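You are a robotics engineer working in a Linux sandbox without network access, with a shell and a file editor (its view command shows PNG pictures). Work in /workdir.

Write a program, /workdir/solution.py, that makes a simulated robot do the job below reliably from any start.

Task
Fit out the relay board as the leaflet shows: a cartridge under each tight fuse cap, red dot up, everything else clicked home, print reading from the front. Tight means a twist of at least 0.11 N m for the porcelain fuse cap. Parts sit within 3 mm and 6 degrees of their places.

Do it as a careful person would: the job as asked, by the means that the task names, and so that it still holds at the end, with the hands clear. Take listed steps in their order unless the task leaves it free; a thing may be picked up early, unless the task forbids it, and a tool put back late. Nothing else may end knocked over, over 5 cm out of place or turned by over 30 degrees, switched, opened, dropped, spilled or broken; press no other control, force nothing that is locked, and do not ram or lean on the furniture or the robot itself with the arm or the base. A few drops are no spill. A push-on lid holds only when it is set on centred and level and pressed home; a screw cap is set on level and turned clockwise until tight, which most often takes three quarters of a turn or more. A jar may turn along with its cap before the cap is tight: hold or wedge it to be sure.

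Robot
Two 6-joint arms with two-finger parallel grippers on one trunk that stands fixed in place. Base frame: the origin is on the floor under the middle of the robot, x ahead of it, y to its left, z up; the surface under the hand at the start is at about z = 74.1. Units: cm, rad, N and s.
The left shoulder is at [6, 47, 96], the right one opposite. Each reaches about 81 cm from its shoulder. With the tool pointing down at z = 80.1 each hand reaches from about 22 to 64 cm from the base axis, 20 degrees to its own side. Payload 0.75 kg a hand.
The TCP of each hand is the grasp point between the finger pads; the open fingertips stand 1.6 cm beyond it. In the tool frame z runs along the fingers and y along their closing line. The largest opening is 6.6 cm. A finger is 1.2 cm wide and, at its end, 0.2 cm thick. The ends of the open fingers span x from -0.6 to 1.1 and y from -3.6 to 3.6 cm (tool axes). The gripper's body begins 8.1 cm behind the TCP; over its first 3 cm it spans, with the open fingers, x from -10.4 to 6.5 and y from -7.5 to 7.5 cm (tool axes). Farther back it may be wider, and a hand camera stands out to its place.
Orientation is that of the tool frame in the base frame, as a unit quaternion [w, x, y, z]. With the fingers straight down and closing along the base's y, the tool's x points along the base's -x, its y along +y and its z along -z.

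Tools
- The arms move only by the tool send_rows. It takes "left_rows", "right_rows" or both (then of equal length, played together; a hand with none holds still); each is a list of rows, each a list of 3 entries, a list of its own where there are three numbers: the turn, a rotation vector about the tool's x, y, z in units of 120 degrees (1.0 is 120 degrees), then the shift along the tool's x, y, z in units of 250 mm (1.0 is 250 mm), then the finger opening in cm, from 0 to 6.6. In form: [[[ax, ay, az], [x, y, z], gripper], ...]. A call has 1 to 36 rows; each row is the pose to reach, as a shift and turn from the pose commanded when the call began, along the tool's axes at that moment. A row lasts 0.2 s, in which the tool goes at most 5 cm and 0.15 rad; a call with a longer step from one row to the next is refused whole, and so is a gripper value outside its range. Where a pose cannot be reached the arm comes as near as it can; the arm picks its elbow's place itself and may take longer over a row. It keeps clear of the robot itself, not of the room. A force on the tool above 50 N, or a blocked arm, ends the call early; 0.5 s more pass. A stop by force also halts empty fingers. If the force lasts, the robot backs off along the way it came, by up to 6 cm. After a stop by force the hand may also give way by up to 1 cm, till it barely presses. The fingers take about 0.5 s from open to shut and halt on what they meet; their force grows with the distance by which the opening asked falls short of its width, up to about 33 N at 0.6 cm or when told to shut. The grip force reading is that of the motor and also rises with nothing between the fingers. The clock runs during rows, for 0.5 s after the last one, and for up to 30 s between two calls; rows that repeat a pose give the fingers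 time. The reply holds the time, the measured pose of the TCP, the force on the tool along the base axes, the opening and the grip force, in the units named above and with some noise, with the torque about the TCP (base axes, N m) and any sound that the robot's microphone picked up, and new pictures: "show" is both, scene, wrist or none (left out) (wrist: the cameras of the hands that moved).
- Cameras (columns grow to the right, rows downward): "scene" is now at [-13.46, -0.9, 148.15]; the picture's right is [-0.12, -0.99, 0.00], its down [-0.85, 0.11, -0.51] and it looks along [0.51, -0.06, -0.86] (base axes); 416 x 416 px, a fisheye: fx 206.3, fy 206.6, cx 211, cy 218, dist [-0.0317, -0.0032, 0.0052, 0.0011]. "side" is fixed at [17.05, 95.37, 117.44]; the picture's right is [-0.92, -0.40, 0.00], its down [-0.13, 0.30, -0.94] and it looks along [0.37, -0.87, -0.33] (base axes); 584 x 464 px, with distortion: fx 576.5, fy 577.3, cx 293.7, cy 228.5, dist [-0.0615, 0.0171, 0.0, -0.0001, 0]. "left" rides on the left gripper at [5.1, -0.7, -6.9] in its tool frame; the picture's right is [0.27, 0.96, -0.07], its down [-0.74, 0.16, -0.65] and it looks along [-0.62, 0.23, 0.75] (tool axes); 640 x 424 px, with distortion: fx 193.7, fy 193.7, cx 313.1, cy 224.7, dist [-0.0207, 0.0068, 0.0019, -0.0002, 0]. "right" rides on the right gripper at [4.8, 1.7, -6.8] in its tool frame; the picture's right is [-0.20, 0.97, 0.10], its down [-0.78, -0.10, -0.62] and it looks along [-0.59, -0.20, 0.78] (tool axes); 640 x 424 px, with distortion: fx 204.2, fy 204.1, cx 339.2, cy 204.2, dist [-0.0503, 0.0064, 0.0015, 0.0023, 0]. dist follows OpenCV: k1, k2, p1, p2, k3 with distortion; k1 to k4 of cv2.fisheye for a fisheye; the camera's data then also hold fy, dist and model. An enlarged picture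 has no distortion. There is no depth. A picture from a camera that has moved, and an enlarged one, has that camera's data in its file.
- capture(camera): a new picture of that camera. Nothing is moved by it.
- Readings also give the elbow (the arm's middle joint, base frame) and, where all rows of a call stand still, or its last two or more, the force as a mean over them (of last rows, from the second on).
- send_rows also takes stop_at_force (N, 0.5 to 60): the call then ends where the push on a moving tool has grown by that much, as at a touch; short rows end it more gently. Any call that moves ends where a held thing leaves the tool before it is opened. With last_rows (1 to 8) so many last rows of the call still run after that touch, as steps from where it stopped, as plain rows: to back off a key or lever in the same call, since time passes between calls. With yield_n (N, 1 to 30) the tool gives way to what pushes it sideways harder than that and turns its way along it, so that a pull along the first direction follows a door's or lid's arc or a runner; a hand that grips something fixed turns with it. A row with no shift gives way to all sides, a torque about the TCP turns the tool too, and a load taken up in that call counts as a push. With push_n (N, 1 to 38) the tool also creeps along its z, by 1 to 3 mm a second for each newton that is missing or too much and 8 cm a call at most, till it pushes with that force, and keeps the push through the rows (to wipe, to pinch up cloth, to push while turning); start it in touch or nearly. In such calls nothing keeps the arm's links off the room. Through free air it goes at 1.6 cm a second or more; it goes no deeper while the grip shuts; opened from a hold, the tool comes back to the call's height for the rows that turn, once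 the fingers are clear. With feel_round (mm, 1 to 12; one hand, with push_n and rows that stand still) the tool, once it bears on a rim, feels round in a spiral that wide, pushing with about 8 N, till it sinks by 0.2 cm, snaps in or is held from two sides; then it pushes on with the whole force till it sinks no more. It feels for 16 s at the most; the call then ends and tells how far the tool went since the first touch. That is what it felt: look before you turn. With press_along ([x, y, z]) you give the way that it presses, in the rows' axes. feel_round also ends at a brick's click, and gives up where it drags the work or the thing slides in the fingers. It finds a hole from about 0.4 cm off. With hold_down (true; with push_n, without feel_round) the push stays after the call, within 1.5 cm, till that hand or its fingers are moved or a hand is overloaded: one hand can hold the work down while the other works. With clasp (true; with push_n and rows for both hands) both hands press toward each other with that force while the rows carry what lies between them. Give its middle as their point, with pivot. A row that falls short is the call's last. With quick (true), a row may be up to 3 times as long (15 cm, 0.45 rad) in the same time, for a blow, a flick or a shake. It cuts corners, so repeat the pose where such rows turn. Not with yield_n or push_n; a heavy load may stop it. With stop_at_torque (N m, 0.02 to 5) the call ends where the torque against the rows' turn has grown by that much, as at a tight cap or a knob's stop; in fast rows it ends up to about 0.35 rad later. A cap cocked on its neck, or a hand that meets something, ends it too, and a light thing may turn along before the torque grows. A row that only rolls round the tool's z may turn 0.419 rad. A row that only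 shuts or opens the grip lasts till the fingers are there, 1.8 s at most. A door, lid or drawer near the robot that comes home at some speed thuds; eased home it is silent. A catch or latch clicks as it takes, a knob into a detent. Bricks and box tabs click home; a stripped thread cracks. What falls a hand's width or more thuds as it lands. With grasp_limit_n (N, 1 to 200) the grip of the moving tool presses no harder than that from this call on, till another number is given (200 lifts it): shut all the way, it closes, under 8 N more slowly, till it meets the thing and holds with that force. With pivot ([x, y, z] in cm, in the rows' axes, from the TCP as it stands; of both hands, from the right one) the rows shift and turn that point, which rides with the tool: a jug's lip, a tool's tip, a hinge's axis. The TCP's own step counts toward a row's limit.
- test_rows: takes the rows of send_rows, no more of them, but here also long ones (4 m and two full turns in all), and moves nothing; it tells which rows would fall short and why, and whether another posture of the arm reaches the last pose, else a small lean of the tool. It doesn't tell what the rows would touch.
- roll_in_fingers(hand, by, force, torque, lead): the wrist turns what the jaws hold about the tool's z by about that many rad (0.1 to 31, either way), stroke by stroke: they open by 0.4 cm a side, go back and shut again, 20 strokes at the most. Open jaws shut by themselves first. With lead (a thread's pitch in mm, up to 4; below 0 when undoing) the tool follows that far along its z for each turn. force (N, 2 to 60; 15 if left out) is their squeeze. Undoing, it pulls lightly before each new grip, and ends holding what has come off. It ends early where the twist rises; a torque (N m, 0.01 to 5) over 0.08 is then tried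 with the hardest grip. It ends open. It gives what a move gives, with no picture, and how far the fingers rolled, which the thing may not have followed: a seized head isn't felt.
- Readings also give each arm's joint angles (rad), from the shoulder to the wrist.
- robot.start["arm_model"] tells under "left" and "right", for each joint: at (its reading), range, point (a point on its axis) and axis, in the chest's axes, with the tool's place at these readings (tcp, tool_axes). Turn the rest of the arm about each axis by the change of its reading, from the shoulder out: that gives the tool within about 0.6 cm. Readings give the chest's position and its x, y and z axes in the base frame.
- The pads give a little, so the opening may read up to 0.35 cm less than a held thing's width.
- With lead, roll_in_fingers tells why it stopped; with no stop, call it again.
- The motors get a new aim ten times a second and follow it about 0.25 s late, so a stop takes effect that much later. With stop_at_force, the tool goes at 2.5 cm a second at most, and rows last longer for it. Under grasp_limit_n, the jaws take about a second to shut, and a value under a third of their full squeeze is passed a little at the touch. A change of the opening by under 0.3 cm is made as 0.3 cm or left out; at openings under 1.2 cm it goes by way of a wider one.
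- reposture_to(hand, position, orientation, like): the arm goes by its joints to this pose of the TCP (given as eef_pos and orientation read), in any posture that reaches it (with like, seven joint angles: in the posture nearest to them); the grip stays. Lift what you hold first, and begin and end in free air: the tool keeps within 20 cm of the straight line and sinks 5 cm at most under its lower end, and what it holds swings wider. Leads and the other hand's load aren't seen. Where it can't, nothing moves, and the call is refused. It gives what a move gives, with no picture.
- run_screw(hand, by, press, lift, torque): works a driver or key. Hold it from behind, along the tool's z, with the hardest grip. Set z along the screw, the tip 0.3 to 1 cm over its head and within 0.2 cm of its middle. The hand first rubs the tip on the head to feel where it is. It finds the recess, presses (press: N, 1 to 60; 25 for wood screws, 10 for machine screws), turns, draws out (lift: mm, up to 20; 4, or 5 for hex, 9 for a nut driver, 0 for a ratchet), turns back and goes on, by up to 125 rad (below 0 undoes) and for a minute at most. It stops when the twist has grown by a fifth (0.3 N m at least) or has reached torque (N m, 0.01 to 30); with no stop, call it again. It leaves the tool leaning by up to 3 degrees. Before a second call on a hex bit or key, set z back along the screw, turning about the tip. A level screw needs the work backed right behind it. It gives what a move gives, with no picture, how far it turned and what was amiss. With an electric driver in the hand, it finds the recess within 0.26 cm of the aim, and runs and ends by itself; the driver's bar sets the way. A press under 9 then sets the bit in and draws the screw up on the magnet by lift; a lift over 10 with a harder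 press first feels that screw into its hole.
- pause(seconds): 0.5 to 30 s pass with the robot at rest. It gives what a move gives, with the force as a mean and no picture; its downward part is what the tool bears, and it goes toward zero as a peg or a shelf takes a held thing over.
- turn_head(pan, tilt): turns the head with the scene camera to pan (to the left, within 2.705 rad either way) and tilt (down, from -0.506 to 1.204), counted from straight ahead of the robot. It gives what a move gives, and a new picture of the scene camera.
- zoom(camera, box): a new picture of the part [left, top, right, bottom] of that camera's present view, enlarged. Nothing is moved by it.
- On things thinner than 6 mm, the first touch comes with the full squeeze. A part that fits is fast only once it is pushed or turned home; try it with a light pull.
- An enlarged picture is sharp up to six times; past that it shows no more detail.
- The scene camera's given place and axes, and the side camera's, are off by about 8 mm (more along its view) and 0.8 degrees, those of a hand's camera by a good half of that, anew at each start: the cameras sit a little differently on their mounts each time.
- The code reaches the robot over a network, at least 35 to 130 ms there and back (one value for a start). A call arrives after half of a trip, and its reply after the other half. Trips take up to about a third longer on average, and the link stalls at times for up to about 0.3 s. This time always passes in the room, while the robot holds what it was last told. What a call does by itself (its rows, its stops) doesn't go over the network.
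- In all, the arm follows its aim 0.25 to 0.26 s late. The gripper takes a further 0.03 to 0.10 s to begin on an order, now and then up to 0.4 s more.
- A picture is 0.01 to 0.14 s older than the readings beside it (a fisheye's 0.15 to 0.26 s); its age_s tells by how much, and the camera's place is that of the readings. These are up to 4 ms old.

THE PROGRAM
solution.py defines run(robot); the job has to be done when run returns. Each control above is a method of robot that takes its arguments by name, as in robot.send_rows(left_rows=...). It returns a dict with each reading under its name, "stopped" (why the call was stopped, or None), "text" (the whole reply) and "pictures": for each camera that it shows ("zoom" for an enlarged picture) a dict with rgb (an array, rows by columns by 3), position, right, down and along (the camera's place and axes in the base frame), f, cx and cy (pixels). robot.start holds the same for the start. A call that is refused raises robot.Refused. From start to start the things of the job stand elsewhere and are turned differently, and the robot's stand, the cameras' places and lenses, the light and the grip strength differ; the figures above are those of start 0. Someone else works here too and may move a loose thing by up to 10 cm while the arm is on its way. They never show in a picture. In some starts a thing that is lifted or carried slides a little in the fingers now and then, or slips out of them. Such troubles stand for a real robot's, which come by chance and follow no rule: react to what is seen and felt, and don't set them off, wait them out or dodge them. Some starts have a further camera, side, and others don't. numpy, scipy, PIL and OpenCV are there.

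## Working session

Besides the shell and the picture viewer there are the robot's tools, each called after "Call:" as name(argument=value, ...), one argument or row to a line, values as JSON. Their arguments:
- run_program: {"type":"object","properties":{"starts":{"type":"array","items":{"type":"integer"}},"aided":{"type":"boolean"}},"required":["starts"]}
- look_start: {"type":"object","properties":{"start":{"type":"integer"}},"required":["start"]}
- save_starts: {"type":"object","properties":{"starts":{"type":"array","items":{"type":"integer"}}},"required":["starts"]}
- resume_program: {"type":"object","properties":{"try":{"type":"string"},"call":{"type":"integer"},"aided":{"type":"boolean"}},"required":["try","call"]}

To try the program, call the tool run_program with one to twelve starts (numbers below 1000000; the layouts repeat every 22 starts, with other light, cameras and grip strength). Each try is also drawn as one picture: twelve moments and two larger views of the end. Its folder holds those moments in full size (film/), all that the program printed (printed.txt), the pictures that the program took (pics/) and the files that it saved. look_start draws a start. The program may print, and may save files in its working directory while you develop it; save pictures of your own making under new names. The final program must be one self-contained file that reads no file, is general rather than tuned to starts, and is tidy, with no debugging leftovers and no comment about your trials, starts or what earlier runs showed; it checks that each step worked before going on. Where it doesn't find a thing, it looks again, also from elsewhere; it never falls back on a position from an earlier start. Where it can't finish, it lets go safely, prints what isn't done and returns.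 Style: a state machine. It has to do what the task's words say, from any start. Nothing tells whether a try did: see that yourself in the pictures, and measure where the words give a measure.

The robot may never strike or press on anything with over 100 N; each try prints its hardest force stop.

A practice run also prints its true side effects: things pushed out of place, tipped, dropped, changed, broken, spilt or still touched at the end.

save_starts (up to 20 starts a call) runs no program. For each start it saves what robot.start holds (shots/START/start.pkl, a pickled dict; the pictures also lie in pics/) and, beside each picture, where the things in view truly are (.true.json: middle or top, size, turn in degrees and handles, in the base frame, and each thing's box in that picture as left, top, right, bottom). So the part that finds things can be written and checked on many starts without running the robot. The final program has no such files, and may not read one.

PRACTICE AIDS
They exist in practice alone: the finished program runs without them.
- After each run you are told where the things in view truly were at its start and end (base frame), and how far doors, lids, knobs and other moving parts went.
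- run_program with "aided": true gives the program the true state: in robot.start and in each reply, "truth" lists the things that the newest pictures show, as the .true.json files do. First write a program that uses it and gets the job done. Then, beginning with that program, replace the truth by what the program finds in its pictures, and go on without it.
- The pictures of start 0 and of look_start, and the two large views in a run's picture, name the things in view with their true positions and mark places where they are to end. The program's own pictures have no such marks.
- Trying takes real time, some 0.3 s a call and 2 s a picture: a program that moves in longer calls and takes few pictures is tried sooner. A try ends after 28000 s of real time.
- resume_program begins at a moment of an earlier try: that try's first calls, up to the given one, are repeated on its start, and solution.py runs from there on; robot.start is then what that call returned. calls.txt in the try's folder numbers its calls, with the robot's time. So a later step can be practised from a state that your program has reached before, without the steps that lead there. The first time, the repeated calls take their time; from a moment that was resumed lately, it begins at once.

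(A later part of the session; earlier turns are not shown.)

View /workdir/tmp/m.png

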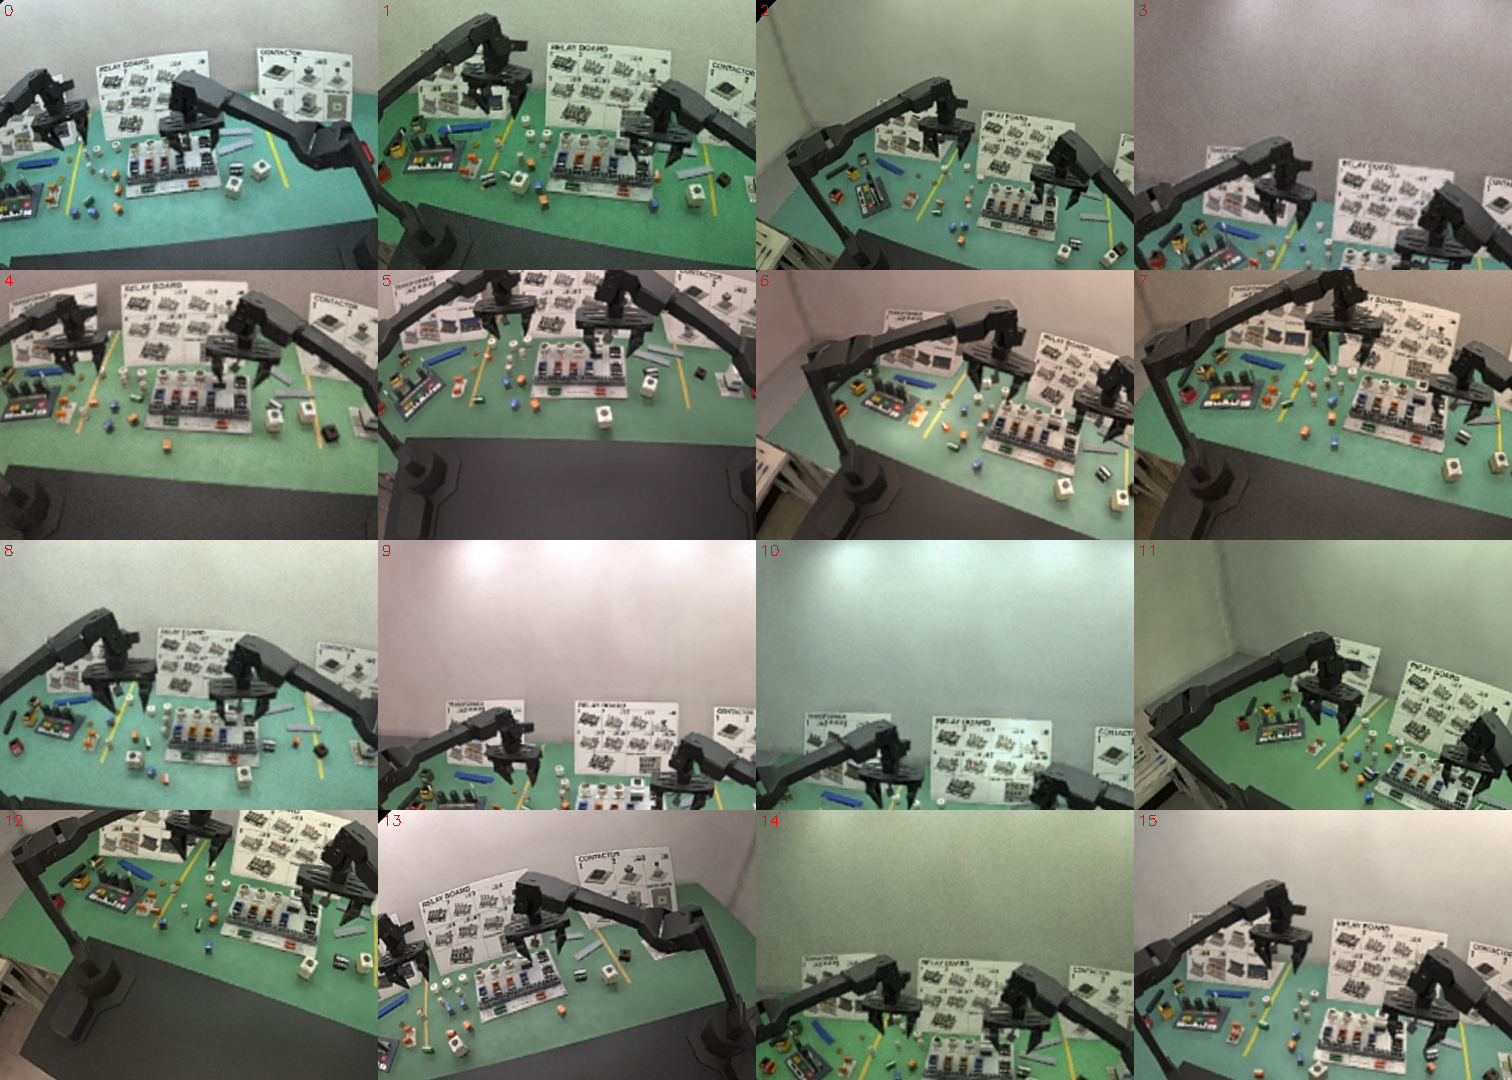

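```bash
cd /workdir && python - <<'EOF'
p='/workdir/src/d_vision.py';s=open(p).read()
a=s.index('        rgb, focal, centre = np.asarray(picture["rgb"])');b=s.index('    def project(self')
s=s[:a]+'''        centre = picture["cx"] - 0.5, picture["cy"] - 0.5
        return cls(np.asarray(picture["rgb"]), picture["f"], centre, camera_pose(picture))

'''+s[b:]
a=s.index('def lens_matrix');b=s.index('def sample(')
s=s[:a]+s[b:]
open(p,'w').write(s)
p='/workdir/src/e_arm.py';s=open(p).read()
a=s.index('def read_pose');b=s.index('def between(')
s=s[:a]+s[b:]
s=s.replace('''        self.told_eye = inv(read_pose(robot.start, name)) @ camera_pose(self.lens)
        self.eye, self.offsets, self.trim = self.told_eye, np.zeros(6), np.zeros((2, 6))
        self.opening, self.sounds = OPEN, ""
        self.read(robot.start)
''','''        self.offsets, self.trim = np.zeros(6), np.zeros((2, 6))
        self.opening, self.sounds = OPEN, ""
        self.read(robot.start)
        self.eye = self.told_eye = inv(self.tool) @ camera_pose(self.lens)
''')
open(p,'w').write(s)
p='/workdir/src/a_geometry.py';s=open(p).read()
s=s.replace("from scipy.spatial","from scipy.optimize import least_squares\nfrom scipy.spatial")
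s=s.replace("import functools\n","import dataclasses\nimport functools\n")
open(p,'w').write(s)
EOF
cat > src/f_bench.py <<'EOF'


# --------------------------------------------------------------------------- the bench

@dataclasses.dataclass(eq=False)
class Kind:
    """A kind of part. Heights are those of its foot over the board's plate."""
    name: str
    make: object
    seats: list
    entry: float  # where it meets its socket
    home: float  # where it ends
    holds: tuple  # heights on the part at which the pads may take it
    sides: int = 1  # in how many turns about its axis it is the same
    shape: Shape = None

    @property
    def is_round(self):
        return self.sides > 4

    def yaws(self, step):
        return np.arange(0, 360 / self.sides, step) * DEG


def kit():
    """The kinds of parts in the leaflet's order."""
    return [
        Kind("fuse cartridge", cartridge_shape, FUSE_SEATS[::-1], 3.6, 1.0, (4.1,), 24),
        Kind("fuse cap", cap_shape, FUSE_SEATS[::-1], 6.0, 2.1, (3.0,), 24),
        Kind("contact block", contact_block_shape, [CONTACTOR_SEAT], 6.9, 6.2, (1.5, 2.1, 2.8)),
        Kind("timer", timer_shape, TIMER_SEATS, 2.1, 0.9, (4.0, 5.0)),
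        Kind("blue relay", lambda: relay_shape(BLUE), RELAY_SEATS[::3], 2.5, 1.0, (3.0,)),
        Kind("orange relay", lambda: relay_shape(ORANGE), RELAY_SEATS[1:3], 2.5, 1.0, (3.0,)),
        Kind("duct cover", cover_shape, [(side * DUCT_LENGTH / 2, DUCT_Y) for side in (-1, 1)], 3.4, 2.0, (0.9,), 2),
        Kind("green terminal block", lambda: terminal_shape(4, GREEN), TERMINAL_SEATS[:1], 1.4, 0.3, (2.2,)),
        Kind("orange terminal block", lambda: terminal_shape(3, ORANGE), TERMINAL_SEATS[1:], 1.4, 0.3, (2.2,)),
    ]


@dataclasses.dataclass(eq=False)
class Part:
    kind: Kind
    place: np.ndarray
    seat: tuple = None

    @property
    def thing(self):
        return self.kind.shape, self.place

    @property
    def middle(self):
        return apply(self.place, self.kind.shape.middle)


class Bench:
    """What is known of the board and the parts."""

    def __init__(self):
        self.kinds, self.parts, self.sightings = kit(), [], []
        self.board = pose((51, 5, 75.3), (0, 0, -np.pi / 2))
        self.resize(1.0)

    def resize(self, scale):
        self.scale, self.board_shape = scale, board_shape().finish(scale)
        for kind in self.kinds:
            kind.shape = kind.make().finish(scale)

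    @property
    def table(self):
        return self.board[2, 3] - PLATE_HEIGHT * self.scale

    def on_board(self, seat, height):
        return self.board @ shift(*np.r_[seat, height] * self.scale)

    def off_board(self, point):
        """How far a point lies outside the board's plate."""
        return (np.abs(apply(inv(self.board), point))[..., :2] - np.multiply(PLATE_SIZE, self.scale / 2)).max(-1)

    def things(self, without=None):
        return [part.thing for part in self.parts if part is not without]

    def find_board(self, view):
        """Searches a wide picture of the bench for the board; says whether it is there."""
        outward = self.board[:3, 3] - view.camera[:3, 3]
        matches = [locate(view, self.board_shape, shift(*outward * farther) @ self.board, 18,
                          np.arange(-16, 17, 4) * DEG, density=2)[0] for farther in (-0.06, 0, 0.06)]
        guess, doubt = max(matches, key=lambda match: match[0])[1], spread(4, (1, 1, 5))
        place = match_patches(view, self.board_shape, guess, guess, doubt, (), 14, 12)
        place, share = fit_edges([view], self.board_shape, place, guess, doubt, reaches=(4, 2))
        if share < 0.4:
            return False
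        outward = place[:3, 3] - view.camera[:3, 3]
        nearer = (self.board[2, 3] - view.camera[2, 3]) / outward[2]
        self.board = pose(view.camera[:3, 3] + nearer * outward, (0, 0, yaw_of(place)))
        self.resize(self.scale * nearer)
        return True

    def sight_board(self, arm):
        """Measures the board with a hand camera, and with it the errors of that arm."""
        view, place = arm.look(), self.board
        doubt = spread(1.5, 4, inv(place) @ view.camera)
        for half, reach in ((14, 20), (10, 6)):
            place = match_patches(view.reduced(2), self.board_shape, place, self.board, doubt, arm.fingers(), half, reach)
        place, share = fit_edges([view], self.board_shape, place, self.board, doubt, arm.fingers(), (6, 3))
        if share < 0.4:
            return False
        seen = inv(arm.tool @ arm.eye) @ place
        seen[:3, 3] /= self.scale
        self.sightings.append((arm, arm.joints, seen))
        self.calibrate()
        return True

    def calibrate(self):
        """Fits the board's pose and size, and each arm's joint offsets and camera mount, to all sightings."""
        arms = list(dict.fromkeys(arm for arm, _, _ in self.sightings))
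        usual = np.r_[np.array([0.4, 0.4, 0.4, 3, 3, 3]) * DEG, 0.35, 0.35, 0.6, np.full(3, 0.4 * DEG)]
        former = np.r_[self.board[:3, 3], yaw_of(self.board), self.scale]

        def misfit(values):
            self.board = pose(values[:3], (0, 0, values[3]))
            misses = [(values[:5] - former) / (2, 2, 0.7, 2 * DEG, 0.03)]
            for arm, errors in zip(arms, values[5:].reshape(-1, 12)):
                arm.offsets, arm.eye = errors[:6], arm.told_eye @ from_vector(errors[6:])
                misses.append(errors / usual)
            for arm, joints, seen in self.sightings:
                expected = inv(arm.forward(joints) @ arm.eye) @ self.board
                expected[:3, 3] /= values[4]
                miss = to_vector(seen @ inv(expected)) / np.repeat([0.04, 0.12 * DEG], 3)
                misses.append(miss / (1 + miss @ miss / 12) ** 0.25)
            return np.concatenate(misses)

        start = np.concatenate([former] + [np.r_[arm.offsets, to_vector(inv(arm.told_eye) @ arm.eye)] for arm in arms])
        values = least_squares(misfit, start, x_scale="jac", max_nfev=25).x
        misfit(values)
        self.resize(values[4])
EOF
cat > dev/build.py <<'EOF'
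"""build.py [extra files...] : sources (+ dev layers) -> solution.py"""
import sys;sys.path.insert(0,'/workdir/dev')
from lib import *
open('/workdir/solution.py','w').write(plain(source())+''.join('\n\n'+open(f).read() for f in sys.argv[1:]))
compile(open('/workdir/solution.py').read(),'solution.py','exec')
EOF
cat > tmp/x1.py <<'EOF'
import pickle,time
np.set_printoptions(precision=2,suppress=True,linewidth=170)
def hand_pose(point,yaw,tilt=0): return pose(point,(0,0,yaw*DEG))@turn(y=np.pi-tilt*DEG)
def scene_view(robot,pic,point,radius):
    x,y,z=apply(inv(camera_pose(pic)),point);off=unit(np.array([x,y]))*np.arctan2(np.hypot(x,y),z)*pic['f']
    return View.of(robot.zoom(camera='scene',box=zoom_box(pic,off+[pic['cx'],pic['cy']],radius*pic['f']/norm((x,y,z))))['pictures']['zoom'])
def run(robot):
    arms=[Arm(robot,n) for n in ('left','right')];b=Bench();out={}
    def park(a): a.follow([a.backward(hand_pose((28,60*a.side,106),25*a.side))])
    for a in arms: a.find_aim();a.move(shift(z=102-a.tool[2,3])@a.tool);park(a)
    pic=robot.turn_head(pan=0.1,tilt=0.85)['pictures']['scene']
    print(b.find_board(scene_view(robot,pic,b.board[:3,3],25)),to_vector(b.board),b.scale)
    V=[]
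    for a in arms:
        ok=[]
        for x,y,z,yaw,tilt in ((8,-14,16,0,10),(-2,-10,13,50,20),(16,0,12,85,10),(4,0,13,30,30),(8,-16,12,-35,0),(2,-12,13,0,45)):
            T=a.within_reach(b.board@hand_pose((-x*a.side,y,z),90-yaw*a.side,tilt));a.follow([a.backward(T)]);e=a.error(T,(0,0,3))
            t=time.process_time();ok.append((b.sight_board(a),round(time.process_time()-t,1),round(norm(e[:3]),2)))
        print(ok);print(a.name,a.offsets/DEG,a.eye[:3,3],to_vector(inv(a.told_eye)@a.eye)*[1,1,1,57,57,57],to_vector(b.board),round(b.scale,4),round(b.table,2))
        rng=np.random.default_rng(0);f=a.follow;E=[]
        for k in range(4):
            T=a.within_reach(b.board@hand_pose((-rng.uniform(0,13)*a.side,rng.uniform(-10,8),13),90-rng.uniform(0,60)*a.side,rng.uniform(10,30)))
            a.follow([a.backward(T)]);e=[]
            for T in (T,shift(z=-1)@T,shift(z=-2)@T):
                a.move(T);e.append('|')
                for i in range(4):
                    x=a.error(T,(0,0,3));e.append('%.1f/%.1f'%(norm(x[:2])*10,x[2]*10));j=a.joints;a.settle(T,(0,0,3),tries=1)
                    if a.joints is j: break
            print(' '.join(e))
        a.grip(2.5);v=a.look(a.tool[:3,3],4);V.append((v.rgb,v.focal,v.centre,inv(a.tool)@v.camera,a.width));a.grip(OPEN)
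        park(a)
    print('res',[np.round(norm(to_vector(pose(s[:3,3]*b.scale,to_vector(s)[3:])@inv(b.board)@a.forward(j)@a.eye).reshape(2,3),axis=1)*[10,57],1).tolist() for a,j,s in b.sightings])
    tiles=[scene_view(robot,pic,(x,y,b.table),10) for x in (62,36) for y in (42,24,6,-12,-30)]
    pickle.dump(dict(V=V,board=b.board,scale=b.scale,tiles=[(v.rgb.astype(np.uint8),v.focal,v.centre,v.camera) for v in tiles]),open('out.pkl','wb'))
EOF
python dev/build.py tmp/x1.py
```

```text
(no output)
```

Call:
run_program(
  starts=[0,3,5],
)

```text
start 0: the program ran to its end; ended at 193 s after 156 calls; force stops 0; side effects: none; picture: runs/010_start0/film.png
truly, at the start (base frame, cm): fuse cartridge middle [49.7, 31.5, 76.6], turned -73.0 degrees; fuse cartridge middle [53.9, 37.4, 76.6], turned -49.0 degrees; fuse cartridge middle [61.7, 40.8, 76.6], turned -74.0 degrees; porcelain fuse cap middle [63.2, 28.1, 76.1], turned -111.0 degrees; porcelain fuse cap middle [62.6, 36.0, 76.1], turned -44.0 degrees; porcelain fuse cap middle [71.0, 44.4, 76.1], turned 8.0 degrees; blue plug-in relay middle [34.2, 33.4, 76.1], turned 161.0 degrees; orange plug-in relay middle [34.6, 24.7, 76.1], turned 131.0 degrees; orange plug-in relay middle [48.6, 26.8, 76.1], turned -108.0 degrees; blue plug-in relay middle [35.0, 40.8, 76.1], turned 3.0 degrees; plug-in timer middle [37.0, -12.6, 77.4], turned -120.0 degrees; plug-in timer middle [42.8, -22.4, 77.4], turned -146.0 degrees; auxiliary contact block middle [46.6, -14.9, 75.9], turned -91.0 degrees; green terminal block middle [39.7, 36.3, 75.6], turned 134.0 degrees; orange terminal block middle [42.5, 25.3, 75.6], turned 172.0 degrees; duct cover middle [57.5, -16.5, 74.7], turned -71.0 degrees
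truly, at the end (base frame, cm): fuse cartridge middle [49.7, 31.5, 76.6], turned -73.0 degrees; fuse cartridge middle [53.9, 37.4, 76.6], turned -49.0 degrees; fuse cartridge middle [61.7, 40.8, 76.6], turned -74.0 degrees; porcelain fuse cap middle [63.2, 28.1, 76.1], turned -111.0 degrees; porcelain fuse cap middle [62.6, 36.0, 76.1], turned -44.0 degrees; porcelain fuse cap middle [71.0, 44.4, 76.1], turned 8.0 degrees; blue plug-in relay middle [34.2, 33.4, 76.1], turned 161.0 degrees; orange plug-in relay middle [34.6, 24.7, 76.1], turned 131.0 degrees; orange plug-in relay middle [48.6, 26.8, 76.1], turned -108.0 degrees; blue plug-in relay middle [35.0, 40.8, 76.1], turned 3.0 degrees; plug-in timer middle [37.0, -12.6, 77.4], turned -120.0 degrees; plug-in timer middle [42.8, -22.4, 77.4], turned -146.0 degrees; auxiliary contact block middle [46.6, -14.9, 75.9], turned -91.0 degrees; green terminal block middle [39.7, 36.3, 75.6], turned 134.0 degrees; orange terminal block middle [42.5, 25.3, 75.6], turned 172.0 degrees; duct cover middle [57.5, -16.5, 74.7], turned -71.0 degrees
True [51.86  7.07 75.3   0.    0.   -1.56] 1.0035298377921804
[(True, 0.3, np.float64(0.35)), (True, 0.4, np.float64(0.34)), (True, 0.3, np.float64(0.19)), (True, 0.4, np.float64(0.31)), (True, 0.4, np.float64(0.12)), (True, 0.5, np.float64(0.32))]
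left [ 0.01 -0.69  0.25 -2.6  -1.06 -0.1 ] [ 5.22 -0.44 -7.24] [ 0.49  0.25 -0.24 -0.03 -0.12 -0.19] [51.91  6.33 75.88 -0.   -0.   -1.58] 1.0006 74.68
| 0.3/-2.2 1.9/-1.8 0.9/-0.7 1.1/0.7 | 0.9/0.3 1.1/1.4 0.4/2.1 1.2/0.3 | 1.2/-0.4 1.2/2.9 1.5/3.0 0.6/-2.4
| 0.9/-0.4 0.4/-0.5 | 1.4/-0.4 1.5/2.1 0.7/1.3 1.5/0.4 | 0.7/1.1 0.2/0.8
| 0.4/0.7 | 1.8/1.1 1.0/1.6 1.0/1.6 0.4/1.6 | 1.1/-2.7 2.1/3.1 2.0/4.3 1.6/0.7
| 0.8/1.6 0.6/0.9 0.9/-0.6 0.4/-0.6 | 1.0/0.6 0.9/2.1 1.5/1.3 0.3/-0.2 | 0.1/0.4
[(True, 0.5, np.float64(0.15)), (True, 0.7, np.float64(0.05)), (True, 0.8, np.float64(0.48)), (True, 0.7, np.float64(0.2)), (True, 0.7, np.float64(0.21)), (True, 0.9, np.float64(0.25))]
right [-0.1   0.14 -0.15 -2.76  2.64  2.  ] [ 4.52  1.87 -6.6 ] [ 0.11 -0.01  0.18 -0.19  0.34  0.33] [52.16  6.22 75.4  -0.   -0.   -1.58] 1.0065 74.19
| 0.5/-0.2 | 1.2/-0.6 3.0/1.9 2.1/-2.5 1.4/-2.7 | 1.1/-0.3 1.4/1.6 0.9/1.3 1.4/2.1
| 0.5/2.5 4.1/3.5 1.5/-5.1 1.2/6.7 | 1.4/-0.6 6.3/13.3 3.8/-1.2 4.1/4.1 | 2.4/3.6 1.1/2.3 1.9/2.3 1.9/2.3
| 1.2/2.0 0.8/5.1 2.1/3.3 0.2/-3.2 | 1.7/-1.3 1.2/-0.8 0.9/-4.0 2.0/2.6 | 2.3/4.0 2.4/-2.3 2.9/-4.8 3.2/5.5
| 1.1/2.3 0.8/2.5 0.7/-1.9 0.9/-2.1 | 2.1/1.9 1.0/1.2 1.2/1.2 0.7/0.5 | 0.6/0.7 1.2/3.9 0.3/-0.9
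res [[0.8, 0.2], [2.3, 0.5], [0.2, 0.2], [1.0, 0.3], [1.2, 0.2], [2.2, 0.4], [0.5, 0.1], [1.7, 0.3], [1.2, 0.1], [1.1, 0.1], [0.6, 0.3], [1.9, 0.2]]

start 3: the program ran to its end; ended at 205 s after 154 calls; force stops 0; side effects: none; picture: runs/010_start3/film.png
truly, at the start (base frame, cm): fuse cartridge middle [49.3, 33.9, 75.9], turned -99.0 degrees; fuse cartridge middle [55.5, 28.7, 75.9], turned -87.0 degrees; fuse cartridge middle [58.9, 46.5, 75.9], turned -43.0 degrees; porcelain fuse cap middle [62.7, 31.0, 75.5], turned -82.0 degrees; porcelain fuse cap middle [71.3, 37.7, 75.5], turned -52.0 degrees; porcelain fuse cap middle [49.8, 49.2, 75.5], turned -1.0 degrees; blue plug-in relay middle [40.0, 24.3, 75.5], turned -76.0 degrees; orange plug-in relay middle [28.8, 34.5, 75.5], turned -86.0 degrees; orange plug-in relay middle [48.0, 27.9, 75.5], turned -78.0 degrees; blue plug-in relay middle [58.4, 40.2, 75.5], turned -66.0 degrees; plug-in timer middle [32.7, -15.7, 76.7], turned -61.0 degrees; plug-in timer middle [35.1, -22.0, 76.7], turned -100.0 degrees; auxiliary contact block middle [54.9, -16.5, 75.3], turned -78.0 degrees; green terminal block middle [29.6, 39.8, 75.0], turned -81.0 degrees; orange terminal block middle [39.4, 41.4, 75.0], turned -129.0 degrees; duct cover middle [63.4, -21.8, 74.1], turned -78.0 degrees
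truly, at the end (base frame, cm): fuse cartridge middle [49.3, 33.9, 75.9], turned -99.0 degrees; fuse cartridge middle [55.5, 28.7, 75.9], turned -87.0 degrees; fuse cartridge middle [58.9, 46.5, 75.9], turned -43.0 degrees; porcelain fuse cap middle [62.7, 31.0, 75.5], turned -82.0 degrees; porcelain fuse cap middle [71.3, 37.7, 75.5], turned -52.0 degrees; porcelain fuse cap middle [49.8, 49.2, 75.5], turned -1.0 degrees; blue plug-in relay middle [40.0, 24.3, 75.5], turned -76.0 degrees; orange plug-in relay middle [28.8, 34.5, 75.5], turned -86.0 degrees; orange plug-in relay middle [48.0, 27.9, 75.5], turned -78.0 degrees; blue plug-in relay middle [58.4, 40.2, 75.5], turned -66.0 degrees; plug-in timer middle [32.7, -15.7, 76.7], turned -61.0 degrees; plug-in timer middle [35.1, -22.0, 76.7], turned -100.0 degrees; auxiliary contact block middle [54.9, -16.5, 75.3], turned -78.0 degrees; green terminal block middle [29.6, 39.8, 75.0], turned -81.0 degrees; orange terminal block middle [39.4, 41.4, 75.0], turned -129.0 degrees; duct cover middle [63.4, -21.8, 74.1], turned -78.0 degrees
True [53.73  8.65 75.3   0.    0.   -1.48] 0.9486769923121185
[(True, 0.3, np.float64(0.36)), (True, 0.4, np.float64(0.26)), (True, 0.4, np.float64(0.15)), (True, 0.5, np.float64(0.13)), (True, 0.4, np.float64(0.09)), (True, 0.5, np.float64(0.12))]
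left [ 0.01 -0.58  0.61  1.41  0.79  3.41] [ 5.33 -1.17 -6.62] [ 0.54 -0.12  0.09  0.17 -0.47 -0.29] [52.46  8.97 75.37  0.    0.   -1.48] 0.9487 74.23
| 0.6/2.2 1.8/-0.4 1.2/-0.5 0.9/-1.1 | 0.8/0.4 1.2/1.8 0.5/2.7 0.8/2.7 | 0.7/-1.0 0.5/-0.1
| 0.4/0.6 | 0.9/0.2 0.7/1.7 0.6/1.5 1.4/3.2 | 1.4/-0.2 0.5/-0.6 1.1/-0.1 0.8/0.2
| 1.1/-1.1 0.8/-0.5 1.0/1.5 2.6/-0.8 | 1.5/3.9 1.0/2.8 2.6/-7.3 0.4/1.4 | 0.4/-0.8
| 0.8/-0.5 2.6/-2.2 1.8/-2.1 1.3/1.0 | 0.5/0.2 | 0.6/-0.3
[(True, 0.6, np.float64(0.14)), (True, 0.7, np.float64(0.18)), (True, 0.8, np.float64(1.84)), (True, 0.9, np.float64(0.18)), (True, 0.8, np.float64(0.24)), (True, 0.8, np.float64(0.16))]
right [ 0.12 -0.19  0.16 -0.79  1.15  1.48] [ 5.42  0.6  -6.23] [-0.25 -0.36  0.56 -0.56 -0.11 -0.  ] [52.35  8.37 74.92  0.    0.   -1.48] 0.9527 73.78
| 0.7/-0.8 1.3/-1.1 0.9/-3.2 0.9/-5.5 | 0.8/3.4 1.6/-5.1 4.9/8.4 4.0/-11.5 | 1.2/3.8 0.9/0.4 2.8/-5.9 1.3/1.6
| 0.6/6.1 2.3/0.6 0.8/0.4 0.5/-0.5 | 1.8/5.7 2.0/-3.5 1.0/-2.3 0.3/-1.2 | 1.8/3.4 2.4/6.4 3.1/-4.1 2.1/4.2
| 0.7/1.8 0.3/2.3 2.5/4.3 5.4/-13.9 | 0.8/1.6 2.4/2.2 2.1/-1.9 2.3/-11.5 | 1.9/2.8 1.0/2.0 0.5/1.5 2.3/4.5
| 1.0/-0.1 0.8/-0.1 0.4/-0.1 | 2.0/-0.1 0.8/2.7 2.8/2.2 1.0/-0.8 | 0.8/0.2 0.9/1.8 0.9/3.3 0.6/-0.3
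res [[1.4, 0.2], [2.0, 0.5], [1.9, 0.2], [1.1, 0.2], [0.5, 0.2], [4.1, 0.6], [0.4, 0.1], [0.9, 0.2], [1.4, 0.2], [1.5, 0.2], [0.6, 0.2], [2.8, 0.4]]

start 5: the program ran to its end; ended at 186 s after 149 calls; force stops 0; side effects: none; picture: runs/010_start5/film.png
truly, at the start (base frame, cm): fuse cartridge middle [56.5, 27.6, 75.8], turned -105.0 degrees; fuse cartridge middle [48.4, 31.1, 75.8], turned -102.0 degrees; fuse cartridge middle [53.3, 31.8, 75.8], turned -99.0 degrees; porcelain fuse cap middle [64.0, 26.9, 75.3], turned -69.0 degrees; porcelain fuse cap middle [61.6, 32.3, 75.3], turned -57.0 degrees; porcelain fuse cap middle [63.8, 41.9, 75.3], turned -43.0 degrees; blue plug-in relay middle [33.6, 26.5, 75.3], turned -108.0 degrees; orange plug-in relay middle [33.1, 19.4, 75.3], turned -56.0 degrees; orange plug-in relay middle [43.5, 25.8, 75.3], turned -117.0 degrees; blue plug-in relay middle [42.6, 31.2, 75.3], turned -54.0 degrees; plug-in timer middle [28.5, -2.6, 76.7], turned -79.0 degrees; plug-in timer middle [41.2, -17.7, 76.7], turned -109.0 degrees; auxiliary contact block middle [49.7, -19.6, 75.1], turned -74.0 degrees; green terminal block middle [36.5, 40.7, 74.8], turned -89.0 degrees; orange terminal block middle [57.1, 42.2, 74.8], turned -131.0 degrees; duct cover middle [58.1, -21.0, 73.9], turned -109.0 degrees
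truly, at the end (base frame, cm): fuse cartridge middle [56.5, 27.6, 75.8], turned -105.0 degrees; fuse cartridge middle [48.4, 31.1, 75.8], turned -102.0 degrees; fuse cartridge middle [53.3, 31.8, 75.8], turned -99.0 degrees; porcelain fuse cap middle [64.0, 26.9, 75.3], turned -69.0 degrees; porcelain fuse cap middle [61.6, 32.3, 75.3], turned -57.0 degrees; porcelain fuse cap middle [63.8, 41.9, 75.3], turned -43.0 degrees; blue plug-in relay middle [33.6, 26.5, 75.3], turned -108.0 degrees; orange plug-in relay middle [33.1, 19.4, 75.3], turned -56.0 degrees; orange plug-in relay middle [43.5, 25.8, 75.3], turned -117.0 degrees; blue plug-in relay middle [42.6, 31.2, 75.3], turned -54.0 degrees; plug-in timer middle [28.5, -2.6, 76.7], turned -79.0 degrees; plug-in timer middle [41.2, -17.7, 76.7], turned -109.0 degrees; auxiliary contact block middle [49.7, -19.6, 75.1], turned -74.0 degrees; green terminal block middle [36.5, 40.7, 74.8], turned -89.0 degrees; orange terminal block middle [57.1, 42.2, 74.8], turned -131.0 degrees; duct cover middle [58.1, -21.0, 73.9], turned -109.0 degrees
True [49.65  6.56 75.3   0.    0.   -1.54] 1.0127041651291542
[(True, 0.3, np.float64(0.26)), (True, 0.4, np.float64(0.17)), (True, 0.3, np.float64(0.13)), (True, 0.4, np.float64(0.14)), (True, 0.4, np.float64(0.11)), (True, 0.5, np.float64(0.28))]
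left [ 0.   -0.49  0.49  1.08 -0.75 -0.48] [ 5.4  -1.   -6.75] [ 0.08  0.05  0.07  0.3  -0.17 -0.17] [50.77  6.24 74.93  0.    0.   -1.56] 1.0236 73.7
| 0.8/1.0 3.0/-0.6 2.8/1.3 0.3/-0.3 | 0.6/-1.6 1.2/0.9 0.2/1.7 0.8/1.6 | 0.7/-0.2 1.7/1.3 1.4/2.7 1.5/-0.9
| 1.3/2.7 0.7/0.4 2.7/-1.1 1.5/1.4 | 1.2/0.2 1.8/0.3 0.6/1.7 0.6/1.7 | 1.4/-1.3 1.3/0.5 0.2/1.0
| 1.4/-0.1 1.5/0.0 1.3/0.3 0.4/-0.8 | 1.4/-0.3 1.0/-0.3 0.1/-0.5 | 1.3/2.2 0.2/1.6 0.5/2.1 1.6/2.0
| 0.7/-0.8 1.8/-0.4 0.9/-0.8 0.3/0.3 | 0.3/1.3 3.8/2.9 2.7/-2.6 0.4/0.8 | 1.5/0.7 0.5/0.7
[(True, 0.6, np.float64(0.16)), (True, 0.6, np.float64(0.26)), (True, 0.7, np.float64(0.29)), (True, 0.8, np.float64(0.21)), (True, 0.7, np.float64(0.12)), (True, 0.8, np.float64(0.43))]
right [-0.04  0.   -0.19  0.09 -0.35  0.18] [ 4.26  1.47 -5.34] [-0.2   0.01  1.7   0.43  0.15  0.13] [50.78  5.81 74.31  0.    0.   -1.56] 1.0292 73.07
| 0.9/1.2 0.6/-0.0 | 0.9/0.5 1.1/2.3 1.5/1.7 1.6/2.4 | 0.6/0.8 0.7/2.6 0.5/1.9 0.4/-0.1
| 0.7/0.1 0.7/0.6 0.3/-0.9 | 0.4/-2.1 2.1/0.7 0.4/3.3 1.3/0.9 | 1.3/1.5 1.4/-0.9 2.8/4.5 0.3/-2.1
| 0.3/0.4 | 0.7/-1.2 3.3/-1.3 1.2/-2.0 1.2/-2.1 | 0.3/0.7
| 2.0/-0.8 1.9/0.2 1.1/0.6 0.6/0.3 | 1.0/0.2 1.3/2.1 0.9/-0.5 0.9/-0.5 | 0.4/0.5
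res [[0.6, 0.1], [1.6, 0.2], [0.9, 0.1], [0.7, 0.1], [1.5, 0.3], [2.3, 0.2], [0.8, 0.0], [1.1, 0.3], [0.5, 0.2], [0.7, 0.3], [0.9, 0.1], [0.7, 0.2]]
```

```bash
cd /workdir && cat > tmp/x2.py <<'EOF'
import pickle,time
def hand_pose(point,yaw,tilt=0): return pose(point,(0,0,yaw*DEG))@turn(y=np.pi-tilt*DEG)
def scene_view(robot,pic,point,radius):
    x,y,z=apply(inv(camera_pose(pic)),point);off=unit(np.array([x,y]))*np.arctan2(np.hypot(x,y),z)*pic['f']
    return View.of(robot.zoom(camera='scene',box=zoom_box(pic,off+[pic['cx'],pic['cy']],radius*pic['f']/norm((x,y,z))))['pictures']['zoom'])
def run(robot):
    arms=[Arm(robot,n) for n in ('left','right')];b=Bench();L=[];V=[]
    def park(a): a.follow([a.backward(hand_pose((28,60*a.side,106),25*a.side))])
    for a in arms: a.find_aim();a.move(shift(z=102-a.tool[2,3])@a.tool);park(a)
    pic=robot.turn_head(pan=0.1,tilt=0.85)['pictures']['scene'];b.find_board(scene_view(robot,pic,b.board[:3,3],25))
    for a in arms:
        lk=a.look
        def look(*k):
            v=lk(*k);V.append((a.name,a.joints,v.rgb.astype(np.uint8),v.focal,v.centre,inv(a.tool@a.eye)@v.camera,a.width));return v
        a.look=look
        for x,y,z,yaw,tilt in ((8,-14,16,0,10),(-2,-10,13,50,20),(16,0,12,85,10),(4,0,13,30,30),(8,-16,12,-35,0),(2,-12,13,0,45)):
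            T=a.within_reach(b.board@hand_pose((-x*a.side,y,z),90-yaw*a.side,tilt));a.follow([a.backward(T)]);b.sight_board(a)
            a.read(robot.pause(seconds=1));a.look()
        park(a)
    a=arms[0]
    for p in ((45,20,88),(64,8,88)):
        a.follow([a.backward(a.within_reach(hand_pose(p,-30,20)))])
        for j,w in ((0,.6),(1,1.4),(2,1.2),(4,.7)):
            c=a.joints-a.play(a.joints).mean(0);a.send([c]);e=np.eye(6)[j]*DEG
            for d in [*np.linspace(w-.6,w,5),*-np.linspace(w-.6,w,5),0,w-.5,w-.5,.5-w,.5-w]:
                a.send([c+d*e]);L.append((a.aim-c,a.joints-c))
    pickle.dump(dict(L=L,V=V,board=b.board,scale=b.scale,arms={a.name:(a.offsets,a.eye,a.told_eye) for a in arms}),open('out.pkl','wb'))
EOF
python dev/build.py tmp/x2.py
```

```text
(no output)
```

Call:
run_program(
  starts=[3],
)

```text
start 3: the program ran to its end; ended at 216 s after 188 calls; force stops 0; side effects: none; picture: runs/011_start3/film.png
truly, at the start (base frame, cm): fuse cartridge middle [49.3, 33.9, 75.9], turned -99.0 degrees; fuse cartridge middle [55.5, 28.7, 75.9], turned -87.0 degrees; fuse cartridge middle [58.9, 46.5, 75.9], turned -43.0 degrees; porcelain fuse cap middle [62.7, 31.0, 75.5], turned -82.0 degrees; porcelain fuse cap middle [71.3, 37.7, 75.5], turned -52.0 degrees; porcelain fuse cap middle [49.8, 49.2, 75.5], turned -1.0 degrees; blue plug-in relay middle [40.0, 24.3, 75.5], turned -76.0 degrees; orange plug-in relay middle [28.8, 34.5, 75.5], turned -86.0 degrees; orange plug-in relay middle [48.0, 27.9, 75.5], turned -78.0 degrees; blue plug-in relay middle [58.4, 40.2, 75.5], turned -66.0 degrees; plug-in timer middle [32.7, -15.7, 76.7], turned -61.0 degrees; plug-in timer middle [35.1, -22.0, 76.7], turned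 -100.0 degrees; auxiliary contact block middle [54.9, -16.5, 75.3], turned -78.0 degrees; green terminal block middle [29.6, 39.8, 75.0], turned -81.0 degrees; orange terminal block middle [39.4, 41.4, 75.0], turned -129.0 degrees; duct cover middle [63.4, -21.8, 74.1], turned -78.0 degrees
truly, at the end (base frame, cm): fuse cartridge middle [49.3, 33.9, 75.9], turned -99.0 degrees; fuse cartridge middle [55.5, 28.7, 75.9], turned -87.0 degrees; fuse cartridge middle [58.9, 46.5, 75.9], turned -43.0 degrees; porcelain fuse cap middle [62.7, 31.0, 75.5], turned -82.0 degrees; porcelain fuse cap middle [71.3, 37.7, 75.5], turned -52.0 degrees; porcelain fuse cap middle [49.8, 49.2, 75.5], turned -1.0 degrees; blue plug-in relay middle [40.0, 24.3, 75.5], turned -76.0 degrees; orange plug-in relay middle [28.8, 34.5, 75.5], turned -86.0 degrees; orange plug-in relay middle [48.0, 27.9, 75.5], turned -78.0 degrees; blue plug-in relay middle [58.4, 40.2, 75.5], turned -66.0 degrees; plug-in timer middle [32.7, -15.7, 76.7], turned -61.0 degrees; plug-in timer middle [35.1, -22.0, 76.7], turned -100.0 degrees; auxiliary contact block middle [54.9, -16.5, 75.3], turned -78.0 degrees; green terminal block middle [29.6, 39.8, 75.0], turned -81.0 degrees; orange terminal block middle [39.4, 41.4, 75.0], turned -129.0 degrees; duct cover middle [63.4, -21.8, 74.1], turned -78.0 degrees
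```

```bash
cd /workdir && cat > tmp/k5.py <<'EOF'
import sys;sys.path.insert(0,'dev');sys.path.insert(0,'tmp')
from k3 import *
o=pickle.load(open('runs/011_start3/out.pkl','rb'));C,A=(np.array([l[k] for l in o['L']])/DEG for k in (0,1))
plot([('q%d'%j,[C[:,j],A[:,j]]) for j in range(6)],H=150)
V=o['V']
for a,b in zip(V[::2],V[1::2]): print((b[1]-a[1])/DEG,to_vector(a[5])*[1,1,1,57,57,57],a[3],a[4])
EOF
python tmp/k5.py; cat shots/3/pics/000_left.json
```

```text
[-0.   -0.01 -0.   -0.    0.    0.  ] [-0.01  0.01  0.01 -0.02  0.03 -0.04] 205.0 [327.2 219.5]
[ 0.03 -0.   -0.   -0.11 -0.    0.  ] [ 0.02 -0.01  0.01  0.1   0.03 -0.05] 205.0 [327.2 219.5]
[ 0.03 -0.    0.02 -0.1   0.01  0.06] [-0.03  0.    0.01  0.07  0.01 -0.12] 205.0 [327.2 219.5]
[-0.  0. -0.  0. -0.  0.] [-0.    0.01  0.04  0.03 -0.01  0.08] 205.0 [327.2 219.5]
[ 0.  0. -0. -0.  0.  0.] [-0.02  0.    0.01  0.04  0.06 -0.1 ] 205.0 [327.2 219.5]
[-0.03  0.02 -0.03  0.   -0.03  0.  ] [ 0.   -0.02 -0.01  0.01 -0.08  0.04] 205.0 [327.2 219.5]
[ 0.04  0.12 -0.21 -0.1   0.13  0.  ] [ 0.04  0.03  0.   -0.11  0.03 -0.03] 217.1 [345.  216.3]
[-0.   -0.01 -0.   -0.    0.    0.  ] [ 0.04  0.04 -0.02 -0.04 -0.01 -0.  ] 217.1 [345.  216.3]
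[ 0. -0.  0. -0.  0.  0.] [ 0.05  0.05 -0.02 -0.03  0.03 -0.  ] 217.1 [345.  216.3]
[ 0. -0.  0.  0. -0.  0.] [ 0.03  0.02 -0.01  0.01 -0.04  0.01] 217.1 [345.  216.3]
[-0.01 -0.03  0.06 -0.   -0.04  0.  ] [ 0.03  0.04 -0.02 -0.06  0.06 -0.02] 217.1 [345.  216.3]
[ 0.    0.    0.    0.    0.   -0.11] [ 0.01  0.03 -0.02  0.02  0.01 -0.02] 217.1 [345.  216.3]
{"position": [30.86, 29.91, 114.1], "right": [-0.1932, 0.9762, 0.0991], "down": [0.8384, 0.1117, 0.5335], "along": [0.5097, 0.1861, -0.84], "f": 205.9, "cx": 329.1, "cy": 221.2, "fy": 205.4, "dist": [-0.0022, 0.002, 0.0002, -0.0002, 0], "model": "radial", "age_s": 0.023}
```

View /workdir/tmp/m.png

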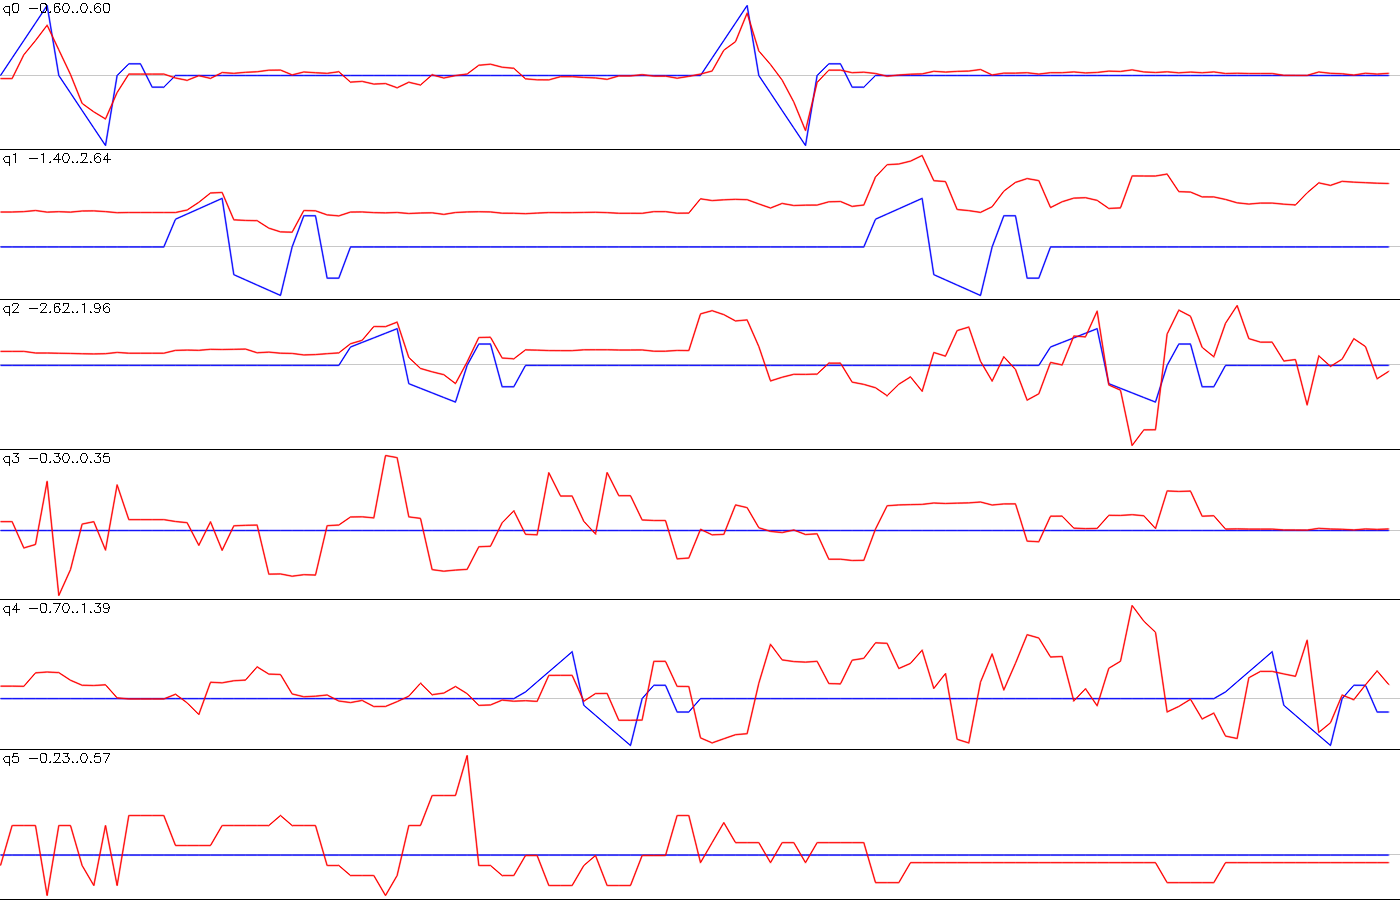

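```bash
cd /workdir && cat > tmp/x3.py <<'EOF'
import pickle,time
def hand_pose(point,yaw,tilt=0): return pose(point,(0,0,yaw*DEG))@turn(y=np.pi-tilt*DEG)
def run(robot):
    arms=[Arm(robot,n) for n in ('left','right')];L=[]
    def park(a): a.follow([a.backward(hand_pose((28,60*a.side,106),25*a.side))])
    for a in arms: a.find_aim();a.move(shift(z=102-a.tool[2,3])@a.tool)
    park(arms[1]);a=arms[0]
    a.follow([a.backward(a.within_reach(hand_pose((64,8,88),-30,20)))])
    c=a.joints-a.play(a.joints).mean(0);e=np.eye(6)*DEG
    def rep(aim):
        place=a.chain(aim)[0];x,y,z,w=Rotation.from_matrix(place[:3,:3]).as_quat().tolist()
        a.read(robot.reposture_to(hand=a.name,position=place[:3,3].tolist(),orientation=[w,x,y,z],like=a.angles));a.aim=aim
    def log(): L.append((a.aim-c,a.joints-c))
    D=[0,.15,.3,.45,.6,0,-.15,-.3,-.45,-.6,0,.1,.1,-.1,-.1,.5,-.5,.5,-.5,0]
    for d in D: a.send([c]);log()
    for d in D: a.send([c+e[0]*d*.02]);log()
    for d in D: a.send([c+e[0]*d]);log()
    for d in D: a.send([c+e[0]*d]*5);log()
    for d in D: rep(c+e[0]*d);log()
    for d in D: a.send([c+e[5]*d]);log()
    for d in D: a.send([c+e[4]*d]);log()
    pickle.dump(dict(L=L),open('out.pkl','wb'))
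EOF
python dev/build.py tmp/x3.py
```

```text
(no output)
```

Call:
run_program(
  starts=[3],
)

```text
start 3: the program ran to its end; ended at 147 s after 146 calls; force stops 0; side effects: none; picture: runs/012_start3/film.png
truly, at the start (base frame, cm): fuse cartridge middle [49.3, 33.9, 75.9], turned -99.0 degrees; fuse cartridge middle [55.5, 28.7, 75.9], turned -87.0 degrees; fuse cartridge middle [58.9, 46.5, 75.9], turned -43.0 degrees; porcelain fuse cap middle [62.7, 31.0, 75.5], turned -82.0 degrees; porcelain fuse cap middle [71.3, 37.7, 75.5], turned -52.0 degrees; porcelain fuse cap middle [49.8, 49.2, 75.5], turned -1.0 degrees; blue plug-in relay middle [40.0, 24.3, 75.5], turned -76.0 degrees; orange plug-in relay middle [28.8, 34.5, 75.5], turned -86.0 degrees; orange plug-in relay middle [48.0, 27.9, 75.5], turned -78.0 degrees; blue plug-in relay middle [58.4, 40.2, 75.5], turned -66.0 degrees; plug-in timer middle [32.7, -15.7, 76.7], turned -61.0 degrees; plug-in timer middle [35.1, -22.0, 76.7], turned -100.0 degrees; auxiliary contact block middle [54.9, -16.5, 75.3], turned -78.0 degrees; green terminal block middle [29.6, 39.8, 75.0], turned -81.0 degrees; orange terminal block middle [39.4, 41.4, 75.0], turned -129.0 degrees; duct cover middle [63.4, -21.8, 74.1], turned -78.0 degrees
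truly, at the end (base frame, cm): fuse cartridge middle [49.3, 33.9, 75.9], turned -99.0 degrees; fuse cartridge middle [55.5, 28.7, 75.9], turned -87.0 degrees; fuse cartridge middle [58.9, 46.5, 75.9], turned -43.0 degrees; porcelain fuse cap middle [62.7, 31.0, 75.5], turned -82.0 degrees; porcelain fuse cap middle [71.3, 37.7, 75.5], turned -52.0 degrees; porcelain fuse cap middle [49.8, 49.2, 75.5], turned -1.0 degrees; blue plug-in relay middle [40.0, 24.3, 75.5], turned -76.0 degrees; orange plug-in relay middle [28.8, 34.5, 75.5], turned -86.0 degrees; orange plug-in relay middle [48.0, 27.9, 75.5], turned -78.0 degrees; blue plug-in relay middle [58.4, 40.2, 75.5], turned -66.0 degrees; plug-in timer middle [32.7, -15.7, 76.7], turned -61.0 degrees; plug-in timer middle [35.1, -22.0, 76.7], turned -100.0 degrees; auxiliary contact block middle [54.9, -16.5, 75.3], turned -78.0 degrees; green terminal block middle [29.6, 39.8, 75.0], turned -81.0 degrees; orange terminal block middle [39.4, 41.4, 75.0], turned -129.0 degrees; duct cover middle [63.4, -21.8, 74.1], turned -78.0 degrees
```

```bash
cd /workdir && cat > tmp/k5.py <<'EOF'
import sys;sys.path.insert(0,'dev');sys.path.insert(0,'tmp')
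from k3 import *
o=pickle.load(open(f'runs/{sys.argv[1]}/out.pkl','rb'));C,A=(np.array([l[k] for l in o['L']])/DEG for k in (0,1))
plot([('q%d'%j,[C[:,j],A[:,j]]) for j in range(6)],H=110)
EOF
python tmp/k5.py 012_start3
```

```text
(no output)
```

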